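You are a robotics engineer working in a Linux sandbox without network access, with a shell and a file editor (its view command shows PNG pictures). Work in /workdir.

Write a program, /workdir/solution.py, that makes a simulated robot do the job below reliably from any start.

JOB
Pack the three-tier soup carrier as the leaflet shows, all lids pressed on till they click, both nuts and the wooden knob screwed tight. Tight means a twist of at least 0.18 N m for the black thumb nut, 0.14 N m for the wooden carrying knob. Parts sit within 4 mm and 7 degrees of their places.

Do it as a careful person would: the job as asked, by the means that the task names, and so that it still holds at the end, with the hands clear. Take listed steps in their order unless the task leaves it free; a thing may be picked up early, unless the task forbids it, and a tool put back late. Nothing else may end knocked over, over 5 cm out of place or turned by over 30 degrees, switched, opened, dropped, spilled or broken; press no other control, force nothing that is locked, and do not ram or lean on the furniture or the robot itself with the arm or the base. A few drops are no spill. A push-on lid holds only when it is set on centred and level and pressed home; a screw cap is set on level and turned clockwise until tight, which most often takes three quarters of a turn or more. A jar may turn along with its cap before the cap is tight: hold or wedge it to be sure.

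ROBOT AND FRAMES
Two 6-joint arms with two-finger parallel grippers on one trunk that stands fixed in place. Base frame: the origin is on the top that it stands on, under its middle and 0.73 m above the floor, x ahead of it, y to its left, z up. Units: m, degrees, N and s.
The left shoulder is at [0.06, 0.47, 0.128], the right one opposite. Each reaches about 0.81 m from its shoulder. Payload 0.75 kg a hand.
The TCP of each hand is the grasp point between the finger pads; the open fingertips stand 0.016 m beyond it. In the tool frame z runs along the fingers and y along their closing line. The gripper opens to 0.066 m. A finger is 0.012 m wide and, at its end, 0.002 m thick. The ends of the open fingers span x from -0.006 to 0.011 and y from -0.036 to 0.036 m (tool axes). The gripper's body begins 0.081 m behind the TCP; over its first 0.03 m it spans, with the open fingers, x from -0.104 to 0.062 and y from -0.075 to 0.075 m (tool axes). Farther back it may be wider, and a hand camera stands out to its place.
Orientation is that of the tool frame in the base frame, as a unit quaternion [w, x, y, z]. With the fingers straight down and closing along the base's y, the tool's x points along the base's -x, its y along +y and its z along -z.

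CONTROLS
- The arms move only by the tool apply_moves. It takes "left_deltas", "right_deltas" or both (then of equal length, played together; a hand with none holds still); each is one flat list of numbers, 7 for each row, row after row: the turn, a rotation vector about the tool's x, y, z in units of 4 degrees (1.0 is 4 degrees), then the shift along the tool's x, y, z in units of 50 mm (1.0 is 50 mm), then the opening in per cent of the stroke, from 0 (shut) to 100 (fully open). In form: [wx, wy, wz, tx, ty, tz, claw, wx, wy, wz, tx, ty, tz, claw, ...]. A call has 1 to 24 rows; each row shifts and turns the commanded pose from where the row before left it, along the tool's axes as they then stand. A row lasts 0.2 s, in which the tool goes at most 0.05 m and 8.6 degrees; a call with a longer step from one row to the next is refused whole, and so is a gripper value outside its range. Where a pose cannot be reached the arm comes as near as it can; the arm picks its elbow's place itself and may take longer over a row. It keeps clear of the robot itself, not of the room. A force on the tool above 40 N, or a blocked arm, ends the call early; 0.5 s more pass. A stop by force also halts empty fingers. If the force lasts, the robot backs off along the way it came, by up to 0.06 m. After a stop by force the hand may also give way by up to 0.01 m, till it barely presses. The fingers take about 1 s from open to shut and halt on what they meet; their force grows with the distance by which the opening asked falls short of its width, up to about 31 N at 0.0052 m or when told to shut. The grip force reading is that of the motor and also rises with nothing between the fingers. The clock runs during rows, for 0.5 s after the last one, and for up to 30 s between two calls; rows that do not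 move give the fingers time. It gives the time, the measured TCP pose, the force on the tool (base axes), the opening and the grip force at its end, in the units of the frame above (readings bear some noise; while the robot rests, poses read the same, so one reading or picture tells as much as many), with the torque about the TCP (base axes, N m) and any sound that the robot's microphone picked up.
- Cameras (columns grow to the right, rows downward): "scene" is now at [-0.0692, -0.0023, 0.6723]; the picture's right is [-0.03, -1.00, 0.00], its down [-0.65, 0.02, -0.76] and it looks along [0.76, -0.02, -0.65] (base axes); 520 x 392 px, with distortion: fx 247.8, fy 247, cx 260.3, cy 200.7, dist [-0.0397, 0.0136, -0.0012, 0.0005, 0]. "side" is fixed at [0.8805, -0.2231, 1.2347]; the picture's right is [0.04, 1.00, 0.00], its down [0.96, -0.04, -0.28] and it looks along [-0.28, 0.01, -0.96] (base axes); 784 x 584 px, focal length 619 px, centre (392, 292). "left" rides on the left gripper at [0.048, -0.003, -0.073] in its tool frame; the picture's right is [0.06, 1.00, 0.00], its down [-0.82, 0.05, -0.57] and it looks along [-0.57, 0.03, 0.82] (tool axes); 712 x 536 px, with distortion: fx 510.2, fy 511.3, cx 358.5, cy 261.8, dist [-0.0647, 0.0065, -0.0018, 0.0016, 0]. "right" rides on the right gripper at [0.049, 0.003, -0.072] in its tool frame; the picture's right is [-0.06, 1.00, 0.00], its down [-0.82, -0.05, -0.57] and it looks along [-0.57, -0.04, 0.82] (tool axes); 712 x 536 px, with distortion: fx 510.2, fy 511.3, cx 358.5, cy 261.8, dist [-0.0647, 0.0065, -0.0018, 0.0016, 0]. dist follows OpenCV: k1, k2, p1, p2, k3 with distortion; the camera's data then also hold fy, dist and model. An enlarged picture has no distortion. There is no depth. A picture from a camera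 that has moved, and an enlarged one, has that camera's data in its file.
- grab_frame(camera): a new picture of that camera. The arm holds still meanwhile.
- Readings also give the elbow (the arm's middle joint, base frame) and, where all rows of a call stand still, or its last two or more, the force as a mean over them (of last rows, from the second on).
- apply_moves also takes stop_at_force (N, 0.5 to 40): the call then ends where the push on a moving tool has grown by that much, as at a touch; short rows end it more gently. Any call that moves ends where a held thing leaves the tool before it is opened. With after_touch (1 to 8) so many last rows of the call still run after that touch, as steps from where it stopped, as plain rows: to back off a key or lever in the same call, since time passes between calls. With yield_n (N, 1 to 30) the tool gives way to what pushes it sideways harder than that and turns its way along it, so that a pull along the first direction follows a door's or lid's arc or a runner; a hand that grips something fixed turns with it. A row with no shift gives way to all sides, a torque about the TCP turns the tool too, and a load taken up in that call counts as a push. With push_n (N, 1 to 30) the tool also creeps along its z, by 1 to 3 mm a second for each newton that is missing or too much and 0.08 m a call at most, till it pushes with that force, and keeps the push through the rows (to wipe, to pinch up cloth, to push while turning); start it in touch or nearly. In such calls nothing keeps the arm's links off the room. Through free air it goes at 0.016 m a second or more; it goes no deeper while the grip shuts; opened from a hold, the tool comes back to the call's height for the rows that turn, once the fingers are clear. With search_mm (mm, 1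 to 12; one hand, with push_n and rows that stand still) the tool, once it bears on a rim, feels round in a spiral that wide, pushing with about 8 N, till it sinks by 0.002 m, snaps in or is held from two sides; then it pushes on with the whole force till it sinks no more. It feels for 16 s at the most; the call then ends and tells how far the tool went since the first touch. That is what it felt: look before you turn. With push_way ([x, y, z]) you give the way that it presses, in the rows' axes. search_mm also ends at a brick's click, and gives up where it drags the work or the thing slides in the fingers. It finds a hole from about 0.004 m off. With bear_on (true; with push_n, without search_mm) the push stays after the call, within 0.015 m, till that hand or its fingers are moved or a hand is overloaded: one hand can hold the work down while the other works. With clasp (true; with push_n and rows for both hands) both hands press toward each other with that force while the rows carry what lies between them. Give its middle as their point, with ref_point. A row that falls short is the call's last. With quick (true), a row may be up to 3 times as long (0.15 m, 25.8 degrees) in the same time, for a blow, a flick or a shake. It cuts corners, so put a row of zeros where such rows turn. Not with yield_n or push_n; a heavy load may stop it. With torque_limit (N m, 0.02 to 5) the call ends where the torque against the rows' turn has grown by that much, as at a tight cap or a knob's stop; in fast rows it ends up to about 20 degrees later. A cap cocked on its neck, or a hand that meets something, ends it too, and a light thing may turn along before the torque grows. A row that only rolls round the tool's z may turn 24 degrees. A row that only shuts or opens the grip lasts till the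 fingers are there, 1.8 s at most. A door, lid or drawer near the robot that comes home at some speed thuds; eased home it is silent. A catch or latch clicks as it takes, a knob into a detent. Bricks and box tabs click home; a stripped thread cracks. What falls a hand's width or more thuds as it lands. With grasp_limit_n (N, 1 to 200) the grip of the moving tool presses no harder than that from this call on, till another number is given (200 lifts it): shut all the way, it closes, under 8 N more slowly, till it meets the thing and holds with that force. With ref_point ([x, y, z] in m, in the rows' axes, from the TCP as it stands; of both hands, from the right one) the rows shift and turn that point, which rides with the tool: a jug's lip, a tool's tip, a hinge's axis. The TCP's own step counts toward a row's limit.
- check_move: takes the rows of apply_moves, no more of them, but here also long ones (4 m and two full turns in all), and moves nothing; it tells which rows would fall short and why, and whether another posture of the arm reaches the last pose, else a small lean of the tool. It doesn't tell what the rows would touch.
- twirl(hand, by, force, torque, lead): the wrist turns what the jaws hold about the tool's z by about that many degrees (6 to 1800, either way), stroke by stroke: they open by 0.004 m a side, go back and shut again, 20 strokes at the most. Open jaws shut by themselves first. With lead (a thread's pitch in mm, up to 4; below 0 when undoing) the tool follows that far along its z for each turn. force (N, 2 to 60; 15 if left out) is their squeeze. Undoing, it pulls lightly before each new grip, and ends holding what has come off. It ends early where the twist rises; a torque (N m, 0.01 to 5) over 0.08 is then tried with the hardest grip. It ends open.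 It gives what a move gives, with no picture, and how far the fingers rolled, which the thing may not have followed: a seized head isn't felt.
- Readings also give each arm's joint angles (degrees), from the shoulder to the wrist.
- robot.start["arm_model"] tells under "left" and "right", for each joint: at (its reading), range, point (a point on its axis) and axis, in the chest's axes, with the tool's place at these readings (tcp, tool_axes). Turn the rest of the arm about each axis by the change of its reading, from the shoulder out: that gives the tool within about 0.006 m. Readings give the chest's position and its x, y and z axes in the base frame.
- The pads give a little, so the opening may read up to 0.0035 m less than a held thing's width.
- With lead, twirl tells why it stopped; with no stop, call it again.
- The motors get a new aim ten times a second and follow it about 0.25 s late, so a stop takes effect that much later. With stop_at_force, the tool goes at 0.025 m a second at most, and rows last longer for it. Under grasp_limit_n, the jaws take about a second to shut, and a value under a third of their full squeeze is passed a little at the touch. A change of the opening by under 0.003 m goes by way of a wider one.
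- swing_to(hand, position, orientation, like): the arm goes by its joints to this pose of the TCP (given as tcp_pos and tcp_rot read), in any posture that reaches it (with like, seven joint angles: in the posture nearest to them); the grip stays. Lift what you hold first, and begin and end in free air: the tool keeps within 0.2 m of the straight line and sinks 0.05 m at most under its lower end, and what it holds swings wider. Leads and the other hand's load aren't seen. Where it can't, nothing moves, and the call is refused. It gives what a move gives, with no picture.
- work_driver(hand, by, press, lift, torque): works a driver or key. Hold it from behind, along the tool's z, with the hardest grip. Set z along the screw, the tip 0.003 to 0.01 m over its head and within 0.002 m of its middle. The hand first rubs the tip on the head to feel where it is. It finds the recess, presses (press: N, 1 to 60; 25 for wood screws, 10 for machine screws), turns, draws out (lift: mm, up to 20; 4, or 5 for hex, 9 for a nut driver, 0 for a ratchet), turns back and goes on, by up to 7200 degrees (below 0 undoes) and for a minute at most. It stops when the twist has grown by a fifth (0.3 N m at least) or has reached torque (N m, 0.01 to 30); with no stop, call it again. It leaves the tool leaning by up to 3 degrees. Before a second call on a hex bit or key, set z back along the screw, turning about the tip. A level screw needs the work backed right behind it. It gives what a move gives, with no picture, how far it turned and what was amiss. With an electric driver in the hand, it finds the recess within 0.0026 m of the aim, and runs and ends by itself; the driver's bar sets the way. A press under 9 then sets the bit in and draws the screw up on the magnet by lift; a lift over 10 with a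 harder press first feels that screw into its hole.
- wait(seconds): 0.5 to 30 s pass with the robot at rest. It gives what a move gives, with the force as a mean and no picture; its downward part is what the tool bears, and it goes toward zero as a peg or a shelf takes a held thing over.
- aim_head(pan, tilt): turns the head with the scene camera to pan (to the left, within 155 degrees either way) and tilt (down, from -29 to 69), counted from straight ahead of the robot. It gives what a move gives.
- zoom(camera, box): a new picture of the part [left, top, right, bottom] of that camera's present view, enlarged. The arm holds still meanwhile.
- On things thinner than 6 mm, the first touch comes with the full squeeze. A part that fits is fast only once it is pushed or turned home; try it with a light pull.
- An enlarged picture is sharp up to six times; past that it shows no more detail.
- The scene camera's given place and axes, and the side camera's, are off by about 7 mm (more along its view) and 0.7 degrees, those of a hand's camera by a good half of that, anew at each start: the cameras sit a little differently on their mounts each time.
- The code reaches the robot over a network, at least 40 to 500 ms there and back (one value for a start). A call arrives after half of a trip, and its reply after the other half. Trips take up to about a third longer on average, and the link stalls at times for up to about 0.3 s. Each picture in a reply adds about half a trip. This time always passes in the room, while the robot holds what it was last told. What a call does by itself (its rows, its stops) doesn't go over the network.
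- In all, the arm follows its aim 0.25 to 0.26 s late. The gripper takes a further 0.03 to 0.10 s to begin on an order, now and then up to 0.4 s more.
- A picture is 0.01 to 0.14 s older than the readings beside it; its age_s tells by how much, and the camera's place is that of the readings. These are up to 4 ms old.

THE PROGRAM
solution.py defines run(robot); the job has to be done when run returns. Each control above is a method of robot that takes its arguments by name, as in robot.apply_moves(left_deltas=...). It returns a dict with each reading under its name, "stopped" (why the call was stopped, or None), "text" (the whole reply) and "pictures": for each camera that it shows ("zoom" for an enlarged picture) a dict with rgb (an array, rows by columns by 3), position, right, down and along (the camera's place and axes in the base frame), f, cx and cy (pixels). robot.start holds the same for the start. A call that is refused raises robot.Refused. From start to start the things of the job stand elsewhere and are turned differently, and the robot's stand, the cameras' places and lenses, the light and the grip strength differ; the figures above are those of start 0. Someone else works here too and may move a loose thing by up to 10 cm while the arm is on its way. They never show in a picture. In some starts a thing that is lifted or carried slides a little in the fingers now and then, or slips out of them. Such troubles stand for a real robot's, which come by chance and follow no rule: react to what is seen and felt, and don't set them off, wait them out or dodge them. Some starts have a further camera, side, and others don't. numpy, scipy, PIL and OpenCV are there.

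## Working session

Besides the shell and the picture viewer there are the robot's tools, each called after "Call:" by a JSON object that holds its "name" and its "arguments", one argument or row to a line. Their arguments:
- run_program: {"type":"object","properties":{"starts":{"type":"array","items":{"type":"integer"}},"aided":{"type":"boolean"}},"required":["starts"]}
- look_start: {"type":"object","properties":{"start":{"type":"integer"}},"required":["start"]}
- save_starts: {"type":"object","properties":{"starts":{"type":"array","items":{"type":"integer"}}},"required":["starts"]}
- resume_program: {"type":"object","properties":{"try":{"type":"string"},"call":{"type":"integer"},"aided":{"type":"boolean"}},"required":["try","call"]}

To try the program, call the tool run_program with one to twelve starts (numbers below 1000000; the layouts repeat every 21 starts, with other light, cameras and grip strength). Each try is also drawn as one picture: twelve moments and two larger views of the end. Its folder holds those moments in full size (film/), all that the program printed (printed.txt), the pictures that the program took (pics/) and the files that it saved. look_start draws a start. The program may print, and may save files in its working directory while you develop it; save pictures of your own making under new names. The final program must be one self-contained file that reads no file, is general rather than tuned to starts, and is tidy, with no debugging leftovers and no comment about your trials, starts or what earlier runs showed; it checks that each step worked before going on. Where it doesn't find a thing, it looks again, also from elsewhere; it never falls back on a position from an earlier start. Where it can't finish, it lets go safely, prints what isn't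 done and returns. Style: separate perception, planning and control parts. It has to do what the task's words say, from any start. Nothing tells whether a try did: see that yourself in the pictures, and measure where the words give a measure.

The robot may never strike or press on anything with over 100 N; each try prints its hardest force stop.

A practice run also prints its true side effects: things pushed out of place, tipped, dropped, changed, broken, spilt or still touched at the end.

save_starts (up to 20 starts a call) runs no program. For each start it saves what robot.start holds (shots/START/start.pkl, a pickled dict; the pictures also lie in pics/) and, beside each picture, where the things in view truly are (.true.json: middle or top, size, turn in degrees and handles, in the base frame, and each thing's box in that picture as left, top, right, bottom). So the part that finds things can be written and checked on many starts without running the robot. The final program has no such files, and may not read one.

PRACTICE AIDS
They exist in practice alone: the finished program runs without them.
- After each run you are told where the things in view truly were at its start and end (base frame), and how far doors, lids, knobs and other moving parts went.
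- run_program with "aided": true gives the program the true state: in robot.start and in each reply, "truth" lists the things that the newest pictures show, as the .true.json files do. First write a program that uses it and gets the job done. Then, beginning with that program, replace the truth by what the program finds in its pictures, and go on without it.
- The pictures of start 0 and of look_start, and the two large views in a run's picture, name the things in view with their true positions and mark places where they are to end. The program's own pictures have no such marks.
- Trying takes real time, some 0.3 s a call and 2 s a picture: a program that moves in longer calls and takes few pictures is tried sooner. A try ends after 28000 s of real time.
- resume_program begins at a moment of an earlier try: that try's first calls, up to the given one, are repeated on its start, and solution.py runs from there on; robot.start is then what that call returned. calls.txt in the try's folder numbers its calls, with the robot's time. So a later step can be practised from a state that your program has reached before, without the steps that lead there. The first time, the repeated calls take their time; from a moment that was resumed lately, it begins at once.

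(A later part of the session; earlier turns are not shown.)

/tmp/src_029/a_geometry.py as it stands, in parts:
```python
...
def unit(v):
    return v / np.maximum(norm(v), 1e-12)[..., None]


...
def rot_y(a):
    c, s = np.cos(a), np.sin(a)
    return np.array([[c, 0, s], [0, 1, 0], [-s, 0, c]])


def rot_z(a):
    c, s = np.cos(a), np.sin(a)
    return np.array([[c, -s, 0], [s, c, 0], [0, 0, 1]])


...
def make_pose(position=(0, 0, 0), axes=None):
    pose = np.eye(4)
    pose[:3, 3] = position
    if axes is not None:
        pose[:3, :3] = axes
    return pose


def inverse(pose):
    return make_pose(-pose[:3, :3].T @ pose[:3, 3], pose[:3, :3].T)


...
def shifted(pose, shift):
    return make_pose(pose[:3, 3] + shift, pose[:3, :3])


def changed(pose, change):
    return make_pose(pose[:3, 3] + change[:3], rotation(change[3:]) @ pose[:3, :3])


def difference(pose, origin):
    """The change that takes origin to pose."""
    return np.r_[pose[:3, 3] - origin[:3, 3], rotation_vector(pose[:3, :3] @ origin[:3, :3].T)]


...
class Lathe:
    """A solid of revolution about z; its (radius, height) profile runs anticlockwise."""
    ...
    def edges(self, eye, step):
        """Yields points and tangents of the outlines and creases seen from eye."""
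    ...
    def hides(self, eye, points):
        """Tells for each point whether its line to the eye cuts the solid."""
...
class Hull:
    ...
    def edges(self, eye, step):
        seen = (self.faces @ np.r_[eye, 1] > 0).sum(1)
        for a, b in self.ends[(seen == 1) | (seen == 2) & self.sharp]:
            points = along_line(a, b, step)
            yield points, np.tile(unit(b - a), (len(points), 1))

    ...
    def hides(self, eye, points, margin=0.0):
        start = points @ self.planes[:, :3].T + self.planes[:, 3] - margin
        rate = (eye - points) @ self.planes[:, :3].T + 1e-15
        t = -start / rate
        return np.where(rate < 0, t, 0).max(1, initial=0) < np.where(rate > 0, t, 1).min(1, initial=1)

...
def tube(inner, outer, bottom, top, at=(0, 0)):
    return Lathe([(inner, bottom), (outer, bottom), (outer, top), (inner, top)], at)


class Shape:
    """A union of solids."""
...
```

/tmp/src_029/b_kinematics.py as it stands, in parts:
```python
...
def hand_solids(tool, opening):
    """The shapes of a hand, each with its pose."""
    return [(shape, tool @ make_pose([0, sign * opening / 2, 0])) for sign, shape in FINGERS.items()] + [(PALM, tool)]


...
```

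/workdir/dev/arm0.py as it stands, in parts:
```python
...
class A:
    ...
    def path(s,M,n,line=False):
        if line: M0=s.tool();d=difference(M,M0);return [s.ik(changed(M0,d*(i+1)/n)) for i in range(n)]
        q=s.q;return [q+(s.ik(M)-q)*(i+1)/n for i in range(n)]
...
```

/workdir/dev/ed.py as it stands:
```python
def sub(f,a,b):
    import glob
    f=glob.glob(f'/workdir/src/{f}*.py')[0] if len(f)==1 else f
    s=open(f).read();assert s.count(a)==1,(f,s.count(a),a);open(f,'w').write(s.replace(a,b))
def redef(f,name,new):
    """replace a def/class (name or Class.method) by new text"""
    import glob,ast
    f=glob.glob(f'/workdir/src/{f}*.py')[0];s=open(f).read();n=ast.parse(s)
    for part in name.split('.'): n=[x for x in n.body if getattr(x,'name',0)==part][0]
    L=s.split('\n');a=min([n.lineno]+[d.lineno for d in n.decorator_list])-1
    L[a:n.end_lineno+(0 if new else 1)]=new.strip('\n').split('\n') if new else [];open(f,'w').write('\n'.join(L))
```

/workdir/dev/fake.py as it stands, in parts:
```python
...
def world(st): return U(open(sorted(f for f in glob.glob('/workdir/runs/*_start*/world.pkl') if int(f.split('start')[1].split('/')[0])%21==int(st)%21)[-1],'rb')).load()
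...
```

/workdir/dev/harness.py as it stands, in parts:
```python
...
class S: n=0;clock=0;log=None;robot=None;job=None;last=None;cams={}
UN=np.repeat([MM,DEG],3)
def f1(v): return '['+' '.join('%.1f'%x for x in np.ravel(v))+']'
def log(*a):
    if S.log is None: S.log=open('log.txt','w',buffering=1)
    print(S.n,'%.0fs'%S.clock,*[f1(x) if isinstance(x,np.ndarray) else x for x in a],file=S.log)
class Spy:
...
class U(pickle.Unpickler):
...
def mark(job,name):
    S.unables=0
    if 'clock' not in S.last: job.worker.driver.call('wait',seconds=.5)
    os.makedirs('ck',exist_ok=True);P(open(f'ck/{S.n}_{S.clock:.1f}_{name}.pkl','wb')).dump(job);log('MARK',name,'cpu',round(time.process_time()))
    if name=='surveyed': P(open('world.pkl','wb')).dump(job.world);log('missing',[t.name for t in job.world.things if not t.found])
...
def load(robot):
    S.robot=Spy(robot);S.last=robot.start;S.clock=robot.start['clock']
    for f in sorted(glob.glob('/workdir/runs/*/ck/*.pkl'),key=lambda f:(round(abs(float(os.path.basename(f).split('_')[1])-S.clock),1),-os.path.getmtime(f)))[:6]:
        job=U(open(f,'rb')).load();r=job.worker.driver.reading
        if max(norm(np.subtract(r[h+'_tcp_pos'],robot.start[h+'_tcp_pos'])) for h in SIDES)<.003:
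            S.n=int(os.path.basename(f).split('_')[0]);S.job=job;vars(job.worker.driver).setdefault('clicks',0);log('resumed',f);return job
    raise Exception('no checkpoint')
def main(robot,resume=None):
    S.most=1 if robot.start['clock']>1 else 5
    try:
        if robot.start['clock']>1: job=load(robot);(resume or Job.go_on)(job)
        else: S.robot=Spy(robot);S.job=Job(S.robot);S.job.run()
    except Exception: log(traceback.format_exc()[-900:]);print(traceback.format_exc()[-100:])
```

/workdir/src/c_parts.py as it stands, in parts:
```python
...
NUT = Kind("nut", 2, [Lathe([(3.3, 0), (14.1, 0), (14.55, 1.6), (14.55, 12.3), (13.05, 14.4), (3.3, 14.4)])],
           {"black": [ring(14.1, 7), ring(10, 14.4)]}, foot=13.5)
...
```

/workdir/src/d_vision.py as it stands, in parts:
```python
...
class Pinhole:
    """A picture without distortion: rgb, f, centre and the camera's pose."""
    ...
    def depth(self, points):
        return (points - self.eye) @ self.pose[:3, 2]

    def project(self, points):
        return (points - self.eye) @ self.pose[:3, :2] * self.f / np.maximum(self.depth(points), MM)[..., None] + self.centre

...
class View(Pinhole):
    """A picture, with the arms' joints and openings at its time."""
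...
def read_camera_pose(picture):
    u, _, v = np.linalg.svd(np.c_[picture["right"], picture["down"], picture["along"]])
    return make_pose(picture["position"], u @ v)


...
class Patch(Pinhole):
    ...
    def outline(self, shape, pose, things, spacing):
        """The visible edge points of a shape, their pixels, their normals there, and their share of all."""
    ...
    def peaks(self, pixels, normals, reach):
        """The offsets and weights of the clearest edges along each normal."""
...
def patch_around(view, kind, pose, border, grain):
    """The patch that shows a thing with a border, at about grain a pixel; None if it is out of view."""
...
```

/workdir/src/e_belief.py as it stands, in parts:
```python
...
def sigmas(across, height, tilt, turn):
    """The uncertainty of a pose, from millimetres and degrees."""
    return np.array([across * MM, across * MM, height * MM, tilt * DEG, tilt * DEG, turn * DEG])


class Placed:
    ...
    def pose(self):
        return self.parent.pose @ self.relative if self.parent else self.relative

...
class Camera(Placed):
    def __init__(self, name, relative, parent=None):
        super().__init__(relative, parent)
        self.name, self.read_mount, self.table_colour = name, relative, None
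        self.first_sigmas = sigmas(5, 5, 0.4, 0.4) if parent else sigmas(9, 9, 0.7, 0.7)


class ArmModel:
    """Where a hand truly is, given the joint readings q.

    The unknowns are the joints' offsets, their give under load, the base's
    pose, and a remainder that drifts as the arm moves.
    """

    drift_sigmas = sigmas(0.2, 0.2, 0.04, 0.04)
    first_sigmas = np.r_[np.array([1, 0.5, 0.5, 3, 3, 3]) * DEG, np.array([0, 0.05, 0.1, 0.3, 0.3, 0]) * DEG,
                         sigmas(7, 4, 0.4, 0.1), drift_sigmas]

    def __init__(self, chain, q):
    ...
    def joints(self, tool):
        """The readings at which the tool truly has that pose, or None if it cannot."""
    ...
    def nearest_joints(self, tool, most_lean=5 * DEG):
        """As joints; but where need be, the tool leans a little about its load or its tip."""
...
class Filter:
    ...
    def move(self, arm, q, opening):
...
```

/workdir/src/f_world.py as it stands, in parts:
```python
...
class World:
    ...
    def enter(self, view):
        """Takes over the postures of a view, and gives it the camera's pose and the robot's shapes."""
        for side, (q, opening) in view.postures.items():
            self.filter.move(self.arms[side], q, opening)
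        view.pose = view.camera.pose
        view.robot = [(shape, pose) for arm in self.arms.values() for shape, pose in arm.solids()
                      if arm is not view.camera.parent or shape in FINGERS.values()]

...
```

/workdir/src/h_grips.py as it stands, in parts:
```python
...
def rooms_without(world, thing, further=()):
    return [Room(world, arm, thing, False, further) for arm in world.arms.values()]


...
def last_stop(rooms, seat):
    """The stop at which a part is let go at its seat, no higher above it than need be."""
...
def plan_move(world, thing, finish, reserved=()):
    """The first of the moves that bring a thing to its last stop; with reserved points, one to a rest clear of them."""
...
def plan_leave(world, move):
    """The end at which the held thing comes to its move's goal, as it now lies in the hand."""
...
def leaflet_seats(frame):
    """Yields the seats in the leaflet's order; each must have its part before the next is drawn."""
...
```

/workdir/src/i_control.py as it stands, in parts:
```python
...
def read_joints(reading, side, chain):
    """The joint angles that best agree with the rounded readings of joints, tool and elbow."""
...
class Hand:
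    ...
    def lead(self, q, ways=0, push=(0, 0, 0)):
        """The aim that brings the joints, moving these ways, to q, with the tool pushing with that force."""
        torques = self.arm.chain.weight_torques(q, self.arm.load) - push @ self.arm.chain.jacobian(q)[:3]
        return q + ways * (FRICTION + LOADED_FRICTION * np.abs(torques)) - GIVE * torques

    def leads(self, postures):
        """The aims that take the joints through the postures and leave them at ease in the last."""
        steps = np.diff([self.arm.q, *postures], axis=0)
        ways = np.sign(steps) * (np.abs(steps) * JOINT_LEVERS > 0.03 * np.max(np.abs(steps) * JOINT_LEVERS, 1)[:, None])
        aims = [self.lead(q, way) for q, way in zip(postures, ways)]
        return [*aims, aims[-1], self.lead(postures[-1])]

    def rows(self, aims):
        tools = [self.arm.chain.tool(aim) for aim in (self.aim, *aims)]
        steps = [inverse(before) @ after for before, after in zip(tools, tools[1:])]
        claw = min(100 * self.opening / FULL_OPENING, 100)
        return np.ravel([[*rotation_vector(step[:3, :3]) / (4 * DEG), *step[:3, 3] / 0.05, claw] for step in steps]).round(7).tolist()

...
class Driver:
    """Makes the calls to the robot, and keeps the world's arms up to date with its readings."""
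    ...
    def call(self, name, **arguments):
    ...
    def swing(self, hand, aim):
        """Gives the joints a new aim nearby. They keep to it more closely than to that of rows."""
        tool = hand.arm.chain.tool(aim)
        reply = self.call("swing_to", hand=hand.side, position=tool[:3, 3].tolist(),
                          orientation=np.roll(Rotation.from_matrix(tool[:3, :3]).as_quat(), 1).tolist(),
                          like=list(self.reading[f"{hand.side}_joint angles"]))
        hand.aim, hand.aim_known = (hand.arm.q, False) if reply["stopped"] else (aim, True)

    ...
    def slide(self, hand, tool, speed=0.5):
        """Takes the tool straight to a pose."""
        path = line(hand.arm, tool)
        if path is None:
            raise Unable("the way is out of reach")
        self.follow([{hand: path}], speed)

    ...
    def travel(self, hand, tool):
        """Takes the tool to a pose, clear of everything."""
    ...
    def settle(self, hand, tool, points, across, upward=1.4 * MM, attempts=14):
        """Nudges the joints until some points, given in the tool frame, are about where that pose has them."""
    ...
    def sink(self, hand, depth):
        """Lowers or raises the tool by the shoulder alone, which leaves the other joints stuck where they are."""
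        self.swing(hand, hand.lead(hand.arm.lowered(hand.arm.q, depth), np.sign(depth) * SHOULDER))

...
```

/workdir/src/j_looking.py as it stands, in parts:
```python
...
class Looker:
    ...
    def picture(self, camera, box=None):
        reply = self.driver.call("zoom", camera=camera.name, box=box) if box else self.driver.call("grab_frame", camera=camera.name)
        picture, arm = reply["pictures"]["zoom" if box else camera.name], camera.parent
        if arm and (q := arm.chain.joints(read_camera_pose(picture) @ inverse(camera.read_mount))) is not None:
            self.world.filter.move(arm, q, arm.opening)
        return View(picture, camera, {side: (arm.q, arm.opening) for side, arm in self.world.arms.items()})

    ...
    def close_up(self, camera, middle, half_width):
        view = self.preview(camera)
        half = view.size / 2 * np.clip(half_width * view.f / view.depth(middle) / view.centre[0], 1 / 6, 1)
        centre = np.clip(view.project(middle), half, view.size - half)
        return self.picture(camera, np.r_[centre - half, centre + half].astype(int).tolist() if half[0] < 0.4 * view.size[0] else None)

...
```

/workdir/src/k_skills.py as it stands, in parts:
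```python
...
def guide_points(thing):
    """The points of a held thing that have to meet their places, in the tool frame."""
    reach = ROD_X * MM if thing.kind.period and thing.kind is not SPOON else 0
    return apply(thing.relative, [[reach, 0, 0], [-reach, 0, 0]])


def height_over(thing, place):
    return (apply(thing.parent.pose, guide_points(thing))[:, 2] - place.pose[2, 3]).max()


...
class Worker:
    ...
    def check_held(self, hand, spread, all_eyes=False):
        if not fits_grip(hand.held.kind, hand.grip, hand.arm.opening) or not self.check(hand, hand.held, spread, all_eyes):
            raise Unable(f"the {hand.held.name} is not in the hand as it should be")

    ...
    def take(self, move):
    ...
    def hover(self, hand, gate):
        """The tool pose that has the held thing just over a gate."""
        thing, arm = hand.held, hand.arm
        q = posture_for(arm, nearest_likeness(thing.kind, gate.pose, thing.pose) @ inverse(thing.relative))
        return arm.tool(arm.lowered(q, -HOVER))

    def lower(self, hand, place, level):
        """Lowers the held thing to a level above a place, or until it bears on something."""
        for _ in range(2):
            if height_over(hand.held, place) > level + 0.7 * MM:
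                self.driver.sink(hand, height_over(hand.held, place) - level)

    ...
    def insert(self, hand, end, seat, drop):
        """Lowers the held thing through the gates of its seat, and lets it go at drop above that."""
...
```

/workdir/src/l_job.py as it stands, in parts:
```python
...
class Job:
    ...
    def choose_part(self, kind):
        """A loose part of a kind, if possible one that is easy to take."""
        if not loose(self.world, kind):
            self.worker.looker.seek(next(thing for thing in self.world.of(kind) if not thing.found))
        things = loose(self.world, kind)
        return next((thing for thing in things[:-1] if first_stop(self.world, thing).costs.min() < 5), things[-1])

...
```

View /workdir/v/a.png

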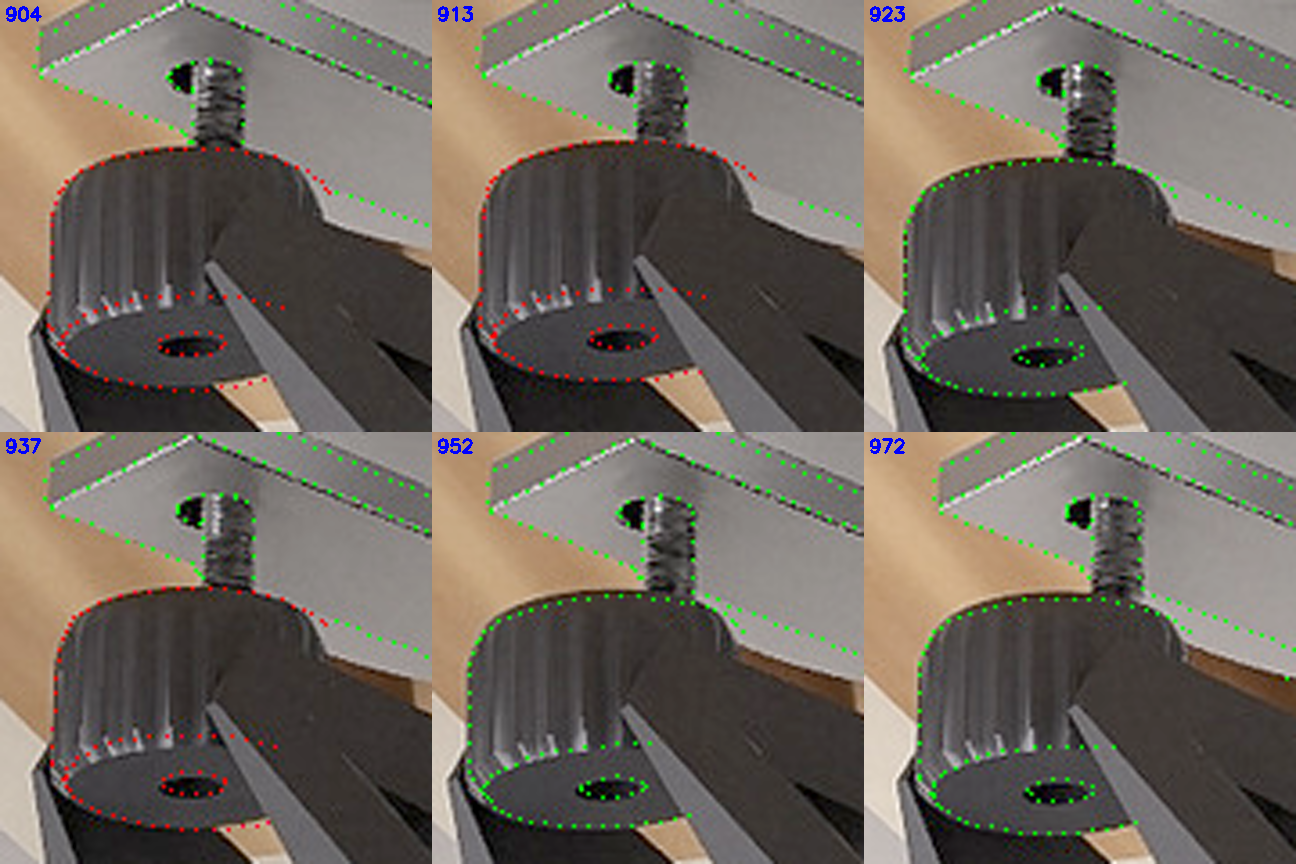

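```bash
cd /workdir && for f in runs/02[4-7]*/log.txt; do awk '/MOVE/{k=($4=="nut"||$4=="knob"||$4=="spoon")} k&&/MOVE|gate|sink [0-9]/' $f | sed -E "s/ [0-9]+s +/ /; s/ at .*//" | cut -c1-70 | head -22; done; grep -h "gate " runs/029*/log.txt | awk '{print $4}' | sort | uniq -c
```

```text
371 MOVE nut right pitch 81
430 MOVE nut right pitch 74
194 MOVE spoon left pitch 38
218 sink 6.7 [0.6 -0.4 -10.2] F [-12.7 12.7 -6.4]
221 gate True [-0.2 0.1 -5.8 0.6 -0.1 0.8]
228 MOVE knob left pitch 45
238 MOVE knob left pitch 45
258 MOVE knob right pitch 50
280 MOVE knob right pitch 5
302 sink 7.4 [0.6 1.2 -6.9] F [-4.8 -3.5 -0.9]
303 gate True [-0.3 -0.3 -3.2 -0.6 0.5 0.0]
304 sink 3.0 [0.6 0.6 -2.6] F [3.0 2.7 4.5]
305 sink 3.0 [0.2 0.0 -0.4] F [3.4 3.3 9.1]
335 MOVE nut right pitch 81
361 MOVE nut right pitch 5
381 sink 7.9 [1.1 0.8 -8.6] F [-5.6 -6.6 -1.0]
382 gate True [-0.1 0.4 -5.5 -1.1 0.4 0.0]
383 sink 3.0 [0.5 0.4 0.2] F [3.6 4.6 12.1]
     22 False
     64 True
```

```bash
cd /workdir && cat dev/stub.py && cat > solution.py <<'EOF'
import sys;sys.path.insert(0,'/workdir/dev')
from harness import *
def exp(job):
    W,K=job.world,job.worker;D=K.driver;S.most=9
    for number,seat in enumerate(leaflet_seats(job.frame)):
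        if number>=len(job.seats): break
        seat.part=job.seats[number].part
    t=job.choose_part(seat.kind);m=plan_move(W,t,last_stop(rooms_without(W,t),seat));h=K.take(m);end=plan_leave(W,m);D.travel(h,shifted(end.tool,end.rise*UP))
    g=seat.gates[-1];D.slide(h,shifted(K.hover(h,g),.004*UP))
    o=[x for x in K.hands.values() if x is not h][0];p=g.pose[:3,3];out=np.arctan2(*(p-o.arm.chain.shoulder)[1::-1]);ax=rot_z(out)@rot_y(np.pi-55*DEG)
    D.travel(o,make_pose(p-ax@(SIGHT*.17+CAMERA_IN_TOOL),ax));job.mark('watch')
    K.check_held(h,sigmas(.7,.7,1.2,1.2),True);ac=unit(h.arm.pose[:3,1]*[1,1,0]);al=np.cross(ac,UP);B=np.array([al,ac,UP]);V=[]
    for a in ((0,0),(1,0),(-1,0),(2,0),(-2,0),(0,.8),(0,-.8),(0,0)):
        tool=shifted(K.hover(h,g),(a[0]*al+a[1]*ac+2*UP)*MM);D.settle(h,tool,guide_points(t),.35*MM)
        vs=[K.looker.picture(W.cameras[h.side]),K.looker.close_up(W.cameras[o.side],p,.04)]
        for v in vs: W.enter(v)
        V.append([(v.rgb,v.pose,v.f,v.centre) for v in vs]+[t.pose,g.pose]);b=B@(t.pose-g.pose)[:3,3]/MM
        K.lower(h,g,-PROBE);log('TRY',a,b,'->',B@(t.pose-g.pose)[:3,3]/MM);D.sink(h,height_over(t,g)-6*MM)
    pickle.dump(V,open('V.pkl','wb'))
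def run(robot): main(robot,exp)
EOF
```

```text
import sys;sys.path.insert(0,'/workdir/dev')
from harness import *
def run(robot):
    main(robot)
```

Call:
{"name": "resume_program", "arguments": {
  "try": "030_start13",
  "call": 883
}}

```text
start 13: the program ran to its end; ended at 1347 s after 107 calls; force stops 0; side effects: carrier nut is still touched; picture: runs/032_start13/film.png
truly, at the start (base frame, m): carrier frame middle [0.411, -0.037, 0.093], turned -92.0 degrees; blue tin middle [0.36, -0.485, 0.034], turned -35.0 degrees; green tin middle [0.598, -0.481, 0.034], turned 170.0 degrees; red soup tin middle [0.327, 0.349, 0.034], turned -149.0 degrees; mini roll middle [0.273, -0.325, 0.015], turned 100.0 degrees; mini roll middle [0.382, -0.287, 0.024], turned -28.0 degrees; mini roll middle [0.597, -0.214, 0.024], turned 132.0 degrees; mini roll middle [0.498, -0.224, 0.024], turned 131.0 degrees; chutney pot middle [0.633, -0.07, 0.015], turned -80.0 degrees; oil phial middle [0.532, 0.196, 0.028], turned 19.0 degrees; chutney pot middle [0.625, -0.138, 0.015], turned -169.0 degrees; oil phial middle [0.246, 0.198, 0.019], turned 153.0 degrees; carrier yoke middle [0.466, 0.103, 0.026], turned 9.0 degrees; carrier spoon middle [0.491, 0.18, 0.083], turned 90.0 degrees; chutney lid middle [0.65, -0.363, 0.016], turned 0.0 degrees; chutney lid middle [0.557, -0.02, 0.008], turned 88.0 degrees
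truly, at the end (base frame, m): carrier frame middle [0.396, -0.1, 0.093], turned -62.0 degrees; blue tin middle [0.396, -0.099, 0.033], turned 118.0 degrees; green tin middle [0.397, -0.1, 0.079], turned -62.0 degrees; red soup tin middle [0.398, -0.1, 0.125], turned -62.0 degrees; carrier yoke middle [0.398, -0.1, 0.179], turned -61.0 degrees; carrier spoon middle [0.491, 0.18, 0.083], turned 90.0 degrees; soup tin lid middle [0.398, -0.1, 0.158], turned 29.0 degrees; black thumb nut middle [0.434, -0.168, 0.196], turned 151.0 degrees; black thumb nut middle [0.654, 0.099, 0.013], turned -87.0 degrees; wooden carrying knob middle [0.548, 0.261, 0.026], turned 61.0 degrees; leaflet middle [0.201, -0.055, 0.133], turned 90.0 degrees; beech board middle [0.482, -0.355, 0.005], turned 90.0 degrees
```

```bash
cd /workdir; W=110 ./lr 032 13 893 1200 | grep -E "see|TRY"; cat > /tmp/t.py <<'EOF'
from rv import *
V=pickle.load(open('/workdir/runs/032_start13/V.pkl','rb'));rows=[]
for k in (0,2):
    ims=[]
    for (rgb,pose,f,c) in V[k][:2]:
        v=Pinhole();v.rgb,v.pose,v.f,v.centre=rgb,pose,f,c;nut,g=V[k][2:];s=v.depth(g[:3,3])/f/(.065*MM);m=v.project(g[:3,3]+UP*.006)
        M=np.array([[s,0,310-s*m[0]],[0,s,280-s*m[1]]]);im=cv2.warpAffine(np.uint8(255*(rgb[...,::-1]/255)**.65),M,(620,560),flags=cv2.INTER_CUBIC)
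        for sh,p in ((NUT.shape,nut),(Shape(tube(0,2.7,-11,0)),g)):
            e=sh.edges(p,v.eye,.001)[0];e=e[~sh.hides(p,v.eye,e)]
            for x,y in np.rint(v.project(e)*s+M[:,2]).astype(int): cv2.circle(im,(x,y),1,(0,255,0),-1)
        ims.append(im)
    rows.append(np.hstack(ims))
cv2.imwrite('/workdir/v/a.png',np.vstack(rows))
EOF
./py /tmp/t.py
```

```text
895 see left nut ok q0.58 v0.83 s2.1 [0.1 0.3 0.4 2.4 -2.7 -0.1] +0
901 see left nut ok q0.60 v0.83 s1.0 [-0.4 -0.4 0.1 0.1 0.4 0.1] +1 frame q0.46 v1.00 s1
902 see scene nut ok q0.72 v0.23 s0.8 [2.1 -0.7 -1.5 0.1 -0.0 0.0] +2
903 see right nut ok q0.64 v0.55 s2.4 [1.7 1.4 -0.8 -0.1 -4.9 -0.2] +3
912 TRY (0, 0) [0.9 1.6 4.5] -> [2.8 -0.1 2.0]
928 TRY (1, 0) [2.3 1.6 3.6] -> [3.0 0.5 2.3]
935 TRY (-1, 0) [-0.3 1.1 5.4] -> [2.0 0.1 2.0]
944 TRY (2, 0) [2.5 1.0 2.2] -> [3.3 -0.2 2.4]
955 TRY (-2, 0) [-1.4 0.7 2.2] -> [-0.5 -0.0 -1.3]
962 TRY (0, 0.8) [0.9 1.9 4.6] -> [3.1 0.8 2.3]
974 TRY (0, -0.8) [0.9 0.5 4.3] -> [2.5 -0.9 2.2]
990 TRY (0, 0) [1.2 1.4 3.7] -> [3.2 0.3 2.4]
```

View /workdir/v/a.png

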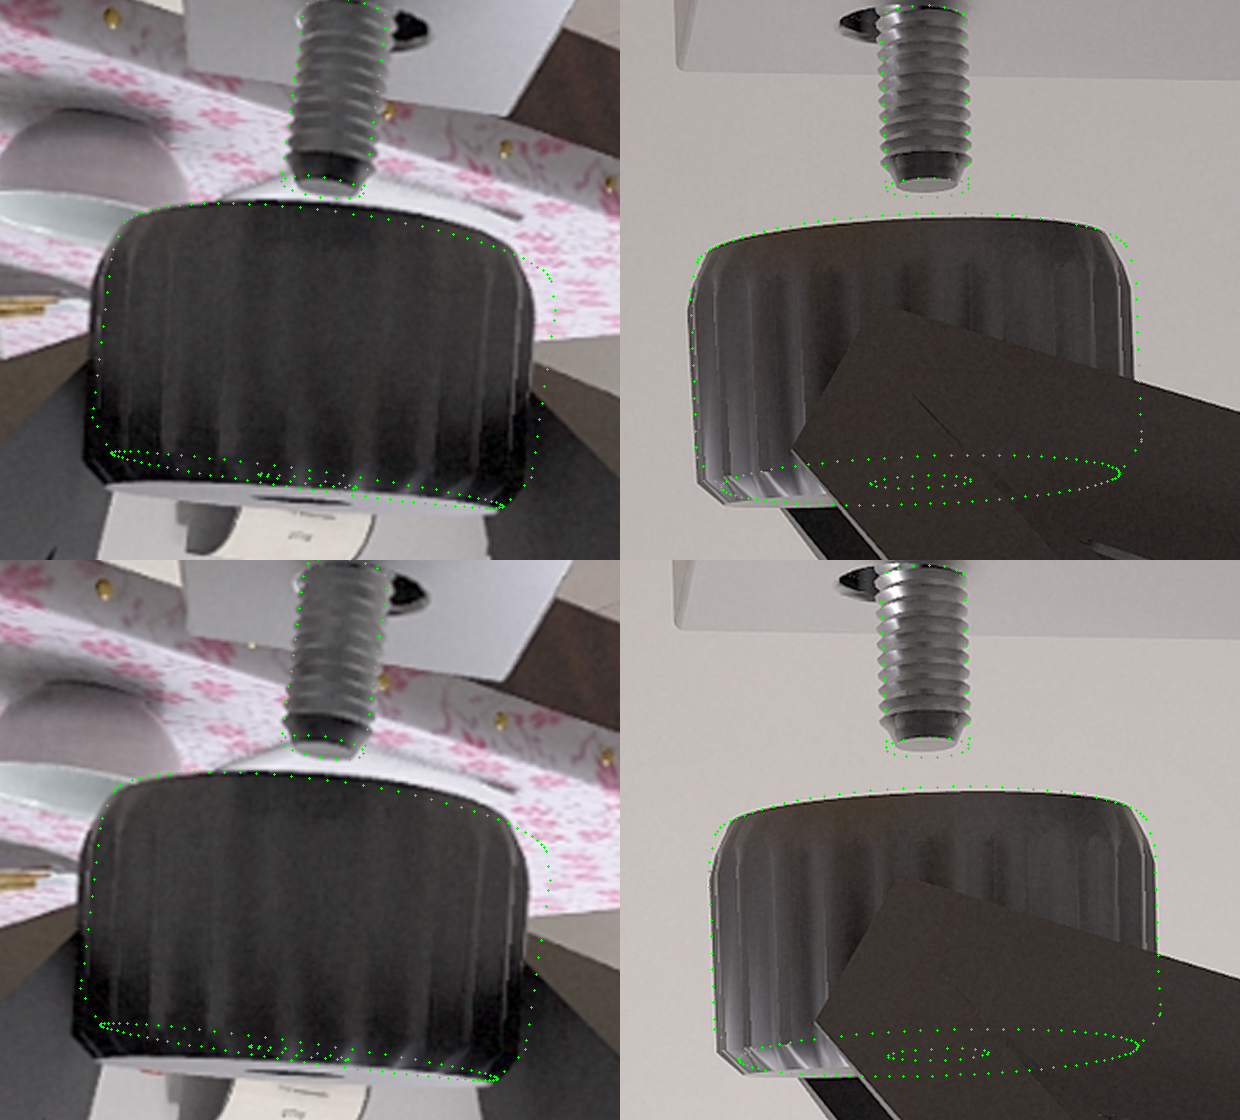

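```bash
cd /workdir && cp dev/stub.py solution.py; ls runs/029_start13/pics | head -8 | tr '\n' ' '; cat > /tmp/t.py <<'EOF'
from rv import *
for d in sorted(glob.glob('/workdir/runs/02[89]_start*')):
    st=d.split('start')[1]
    try: r=pickle.load(open(f'/workdir/shots/{st}/start.pkl','rb'));W=U(open(d+'/world.pkl','rb')).load()
    except Exception as e: continue
    o=[]
    for s in SIDES:
        ch=W.arms[s].chain;m=inverse(ch.tool(read_joints(r,s,ch)))@read_camera_pose(r['pictures'][s]);o.append(f1(difference(W.cameras[s].read_mount,m)/UN))
    print(st,*o)
EOF
./py /tmp/t.py
```

```text
000_left.json 000_left.png 000_right.json 000_right.png 000_scene.json 000_scene.png 000_side.json 000_side.png 12 [-0.0 -0.2 -0.0 0.0 -0.0 0.0] [0.2 0.0 -0.1 -0.1 0.1 0.0]
14 [0.0 0.0 0.0 0.0 0.0 0.0] [0.0 0.0 0.0 -0.0 0.0 0.0]
15 [-0.1 -0.1 -0.0 -0.0 -0.0 0.0] [0.0 -0.1 0.0 -0.0 0.0 0.0]
18 [-0.1 -0.1 -0.0 -0.0 -0.0 0.0] [-0.1 0.1 0.4 -0.1 -0.1 0.0]
11 [-0.1 -0.1 -0.0 -0.0 -0.0 0.0] [0.0 -0.1 0.0 -0.0 0.0 0.0]
13 [-0.1 -0.1 -0.0 -0.0 -0.0 0.0] [0.2 -0.1 0.0 -0.0 0.0 0.0]
16 [-0.1 -0.1 -0.0 -0.0 -0.0 0.0] [0.1 -0.1 0.0 -0.0 0.0 0.0]
17 [-0.1 -0.1 -0.0 0.0 -0.0 0.0] [0.0 -0.1 0.0 0.0 -0.0 0.0]
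19 [0.0 0.0 0.0 0.0 0.0 0.0] [0.0 0.0 0.0 0.0 0.0 0.0]
20 [0.0 0.0 0.0 0.0 -0.0 -0.0] [0.2 0.1 -0.1 -0.1 0.1 -0.0]
3 [0.0 0.0 0.0 0.0 0.0 0.0] [0.0 0.0 0.0 0.0 0.0 -0.0]
4 [-0.0 -0.1 -0.0 -0.0 -0.0 0.0] [0.2 0.0 -0.1 -0.1 0.1 0.0]
7 [-0.1 -0.1 -0.0 -0.0 -0.0 0.0] [0.1 -0.1 0.0 -0.0 0.0 0.0]
```

```bash
cd /workdir && cat > solution.py <<'EOF'
import sys;sys.path.insert(0,'/workdir/dev')
from harness import *
def run(robot):
    D=Driver(Spy(robot));W=D.world
    for s,sg in (('left',1),('right',-1)):
        a=W.arms[s];h=D.hands[a];c=W.cameras[s]
        def pic(): return read_camera_pose(D.call('grab_frame',camera=s)['pictures'][s])@inverse(c.read_mount)
        for p,yaw,pitch in (((.35,.4*sg,.28),0,10),((.35,.3*sg,.28),-90*sg,0),((.42,.0*sg,.3),-55*sg,55),((.43,-.16*sg,.28),-60*sg,65),((.35,.4*sg,.28),0,10)):
            T=make_pose(p,rot_z(yaw*DEG)@rot_y(np.pi-pitch*DEG));D.swing(h,h.lead(a.nearest_joints(T)))
            for k in range(2):
                D.swing(h,h.leads([a.nearest_joints(shifted(T,np.array([.004*(2*k-1),0,0])))])[0]);r0=a.pose;p0=pic();D.call('wait',seconds=1);r1=a.pose;p1=pic()
                log(s,pitch,'pic',difference(p0,r0)[:3]/MM,'wait',difference(r1,r0)[:3]/MM,'pic-read',difference(p1,r1)/UN)
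EOF
```

```text
(no output)
```

Call:
{"name": "run_program", "arguments": {
  "starts": [13]
}}

```text
start 13: the program crashed; ended at 25 s after 30 calls; force stops 0; side effects: none; picture: runs/033_start13/film.png
truly, at the start (base frame, m): carrier frame middle [0.411, -0.037, 0.093], turned -92.0 degrees; blue tin middle [0.36, -0.485, 0.034], turned -35.0 degrees; green tin middle [0.598, -0.481, 0.034], turned 170.0 degrees; red soup tin middle [0.327, 0.349, 0.034], turned -149.0 degrees; mini roll middle [0.273, -0.325, 0.015], turned 100.0 degrees; mini roll middle [0.382, -0.287, 0.024], turned -28.0 degrees; mini roll middle [0.597, -0.214, 0.024], turned 132.0 degrees; mini roll middle [0.498, -0.224, 0.024], turned 131.0 degrees; chutney pot middle [0.633, -0.07, 0.015], turned -80.0 degrees; oil phial middle [0.532, 0.196, 0.028], turned 19.0 degrees; chutney pot middle [0.625, -0.138, 0.015], turned -169.0 degrees; oil phial middle [0.246, 0.198, 0.019], turned 153.0 degrees; carrier yoke middle [0.466, 0.103, 0.026], turned 9.0 degrees; carrier spoon middle [0.491, 0.18, 0.083], turned 90.0 degrees; chutney lid middle [0.65, -0.363, 0.016], turned 0.0 degrees; chutney lid middle [0.557, -0.02, 0.008], turned 88.0 degrees
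truly, at the end (base frame, m): carrier frame middle [0.411, -0.037, 0.093], turned -92.0 degrees; blue tin middle [0.36, -0.485, 0.034], turned -35.0 degrees; green tin middle [0.598, -0.481, 0.034], turned 170.0 degrees; red soup tin middle [0.327, 0.349, 0.034], turned -149.0 degrees; mini roll middle [0.273, -0.325, 0.015], turned 100.0 degrees; mini roll middle [0.382, -0.287, 0.024], turned -28.0 degrees; mini roll middle [0.597, -0.214, 0.024], turned 132.0 degrees; mini roll middle [0.498, -0.224, 0.024], turned 131.0 degrees; chutney pot middle [0.633, -0.07, 0.015], turned -80.0 degrees; oil phial middle [0.532, 0.196, 0.028], turned 19.0 degrees; chutney pot middle [0.625, -0.138, 0.015], turned -169.0 degrees; oil phial middle [0.246, 0.198, 0.019], turned 153.0 degrees; carrier yoke middle [0.466, 0.103, 0.026], turned 9.0 degrees; carrier spoon middle [0.491, 0.18, 0.083], turned 90.0 degrees; chutney lid middle [0.65, -0.363, 0.016], turned 0.0 degrees; chutney lid middle [0.557, -0.02, 0.008], turned 88.0 degrees
Traceback (most recent call last):
  File "solution.py", line 9, in run
    T=make_pose(p,rot_z(yaw*DEG)@rot_y(np.pi-pitch*DEG));D.swing(h,h.lead(a.nearest_joints(T)))
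                                                         ~~~~~~~^^^^^^^^^^^^^^^^^^^^^^^^^^^^^^^
  File "/workdir/runs/033_start13/src/i_control.py", line 117, in swing
    reply = self.call("swing_to", hand=hand.side, position=tool[:3, 3].tolist(),
  File "/workdir/runs/033_start13/src/i_control.py", line 95, in call
    raise Unable(f"the robot refused: {refusal}") from None
g_paths.Unable: the robot refused: it found no way there; nothing moved
```

```bash
cd /workdir && cp dev/stub.py solution.py; cut -d' ' -f3- runs/033_start13/log.txt | cut -c1-120
```

```text
left 10 pic [-0.3 0.1 0.1] wait [-0.4 0.2 0.1] pic-read [-0.1 0.0 -0.3 0.1 0.1 -0.0]
left 10 pic [0.5 0.0 -0.4] wait [0.8 -0.3 0.1] pic-read [-0.0 0.2 -0.2 0.0 -0.1 0.0]
left 0 pic [1.7 -0.1 -0.4] wait [-0.9 -0.0 -0.0] pic-read [2.1 -0.1 -0.3 0.0 0.1 -0.0]
left 0 pic [2.2 0.1 -0.2] wait [0.3 0.1 0.6] pic-read [2.1 0.1 -0.5 0.0 0.0 0.0]
left 55 pic [1.4 0.1 -1.4] wait [-0.3 -0.2 -1.1] pic-read [1.6 -0.2 -1.4 0.1 -0.0 0.0]
left 55 pic [2.3 -0.6 -0.4] wait [0.5 -0.8 1.0] pic-read [2.0 -0.0 -1.0 0.1 -0.0 0.0]
REFUSED swing_to it found no way there; nothing moved
UNABLE the robot refused: it found no way there; nothing moved ['<module>', 'run', 'swing', 'call']
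```

```bash
cd /workdir && cat > /tmp/e.py <<'EOF'
from ed import *
sub('e','''0.4, 0.4) if parent else sigmas(9, 9, 0.7, 0.7)
''','''0.4, 0.4) if parent else sigmas(9, 9, 0.7, 0.7)
        self.sums = 0.01 * np.eye(6, 7)

    def tool_at(self, given, last_read):
        """The pose that the tool reads at the time of a picture, from the camera's pose as given with that.

        The given place is off by one shift along the tool's axes and one along the base's.
        Both are fitted to the tool's positions as last read before each picture.
        """
        tool = given @ inverse(self.read_mount)
        slopes = np.c_[tool[:3, :3], np.eye(3)]
        self.sums += slopes.T @ np.c_[slopes, last_read - tool[:3, 3]]
        return shifted(tool, slopes @ np.linalg.solve(self.sums[:, :6], self.sums[:, 6]))
''')
sub('j','''        if arm and (q := arm.chain.joints(read_camera_pose(picture) @ inverse(camera.read_mount))) is not None:
            self.world.filter.move(arm, q, arm.opening)
''','''        if arm:
            q = arm.chain.joints(camera.tool_at(read_camera_pose(picture), self.driver.reading[f"{camera.name}_tcp_pos"]))
            self.world.filter.move(arm, arm.q if q is None else q, arm.opening)
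''')
sub('/workdir/dev/harness.py',"vars(job.worker.driver).setdefault('clicks',0);","[vars(c).setdefault('sums',.01*np.eye(6,7)) for c in job.world.cameras.values()];")
EOF
./py /tmp/e.py; cat > /tmp/t.py <<'EOF'
from rv import *
V=pickle.load(open('/workdir/runs/032_start13/V.pkl','rb'));job=U(open(glob.glob('/workdir/runs/032_start13/ck/*watch*')[0],'rb')).load();rel=[h.held for h in job.worker.hands.values() if h.held][0].relative
views=[]
for k in (0,2,5):
    for (rgb,pose,f,c) in V[k][:2]:
        v=View.__new__(View);v.rgb,v.pose,v.f,v.centre=rgb,pose,f,c;v.robot=hand_solids(V[k][2]@inverse(rel),.029)[:2]
        views.append((patch_around(v,NUT,V[k][2],6*MM,.2*MM),V[k][2]))
def shape(p): return Shape(Lathe([(3.3,0),(p[0],0),(p[1],p[2]),(p[1],p[3]),(p[4],p[5]),(3.3,p[5])]))
def score(x,w):
    sh=shape(x[:6]);s=0
    for i,(p,T) in enumerate(views):
        T=changed(T,np.r_[x[6:9]*MM,x[9:11]*3*DEG,0])
        if i%2: T=shifted(T,p.pose[:3,1]*x[11]*MM)
        pts,px,nr,_=p.outline(sh,T,[],3);o,wt=p.peaks(px,nr,10);s+=np.sqrt((wt*np.exp(-.5*(o/w)**2)).max(1)).mean()
    return -s/len(views)
for x in ([13,14.5,3,15,12.8,17,-.6,-.4,-.3,0,0,0],[13.3,14.5,2.5,14.2,13,16,-.6,-.4,0,.5,1,0]):
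    x=np.array(x,float)
    for w in (2.5,1.2): r=minimize(score,x,args=(w,),method='Powell',options=dict(maxfev=900,xtol=.02,ftol=1e-3,direc=np.eye(12)*.2));x=r.x
    print(np.round(x,2).tolist(),round(r.fun,3))
EOF
timeout 500 ./py /tmp/t.py 2>&1 | tail -4
```

```text
[13.18, 14.47, 3.01, 14.21, 12.84, 16.06, -1.03, -0.95, -0.33, -1.02, 1.1, -0.43] -0.722
[13.01, 14.46, 2.72, 14.31, 12.77, 16.25, -1.08, -0.95, -0.59, -0.82, 1.17, -0.15] -0.725
```

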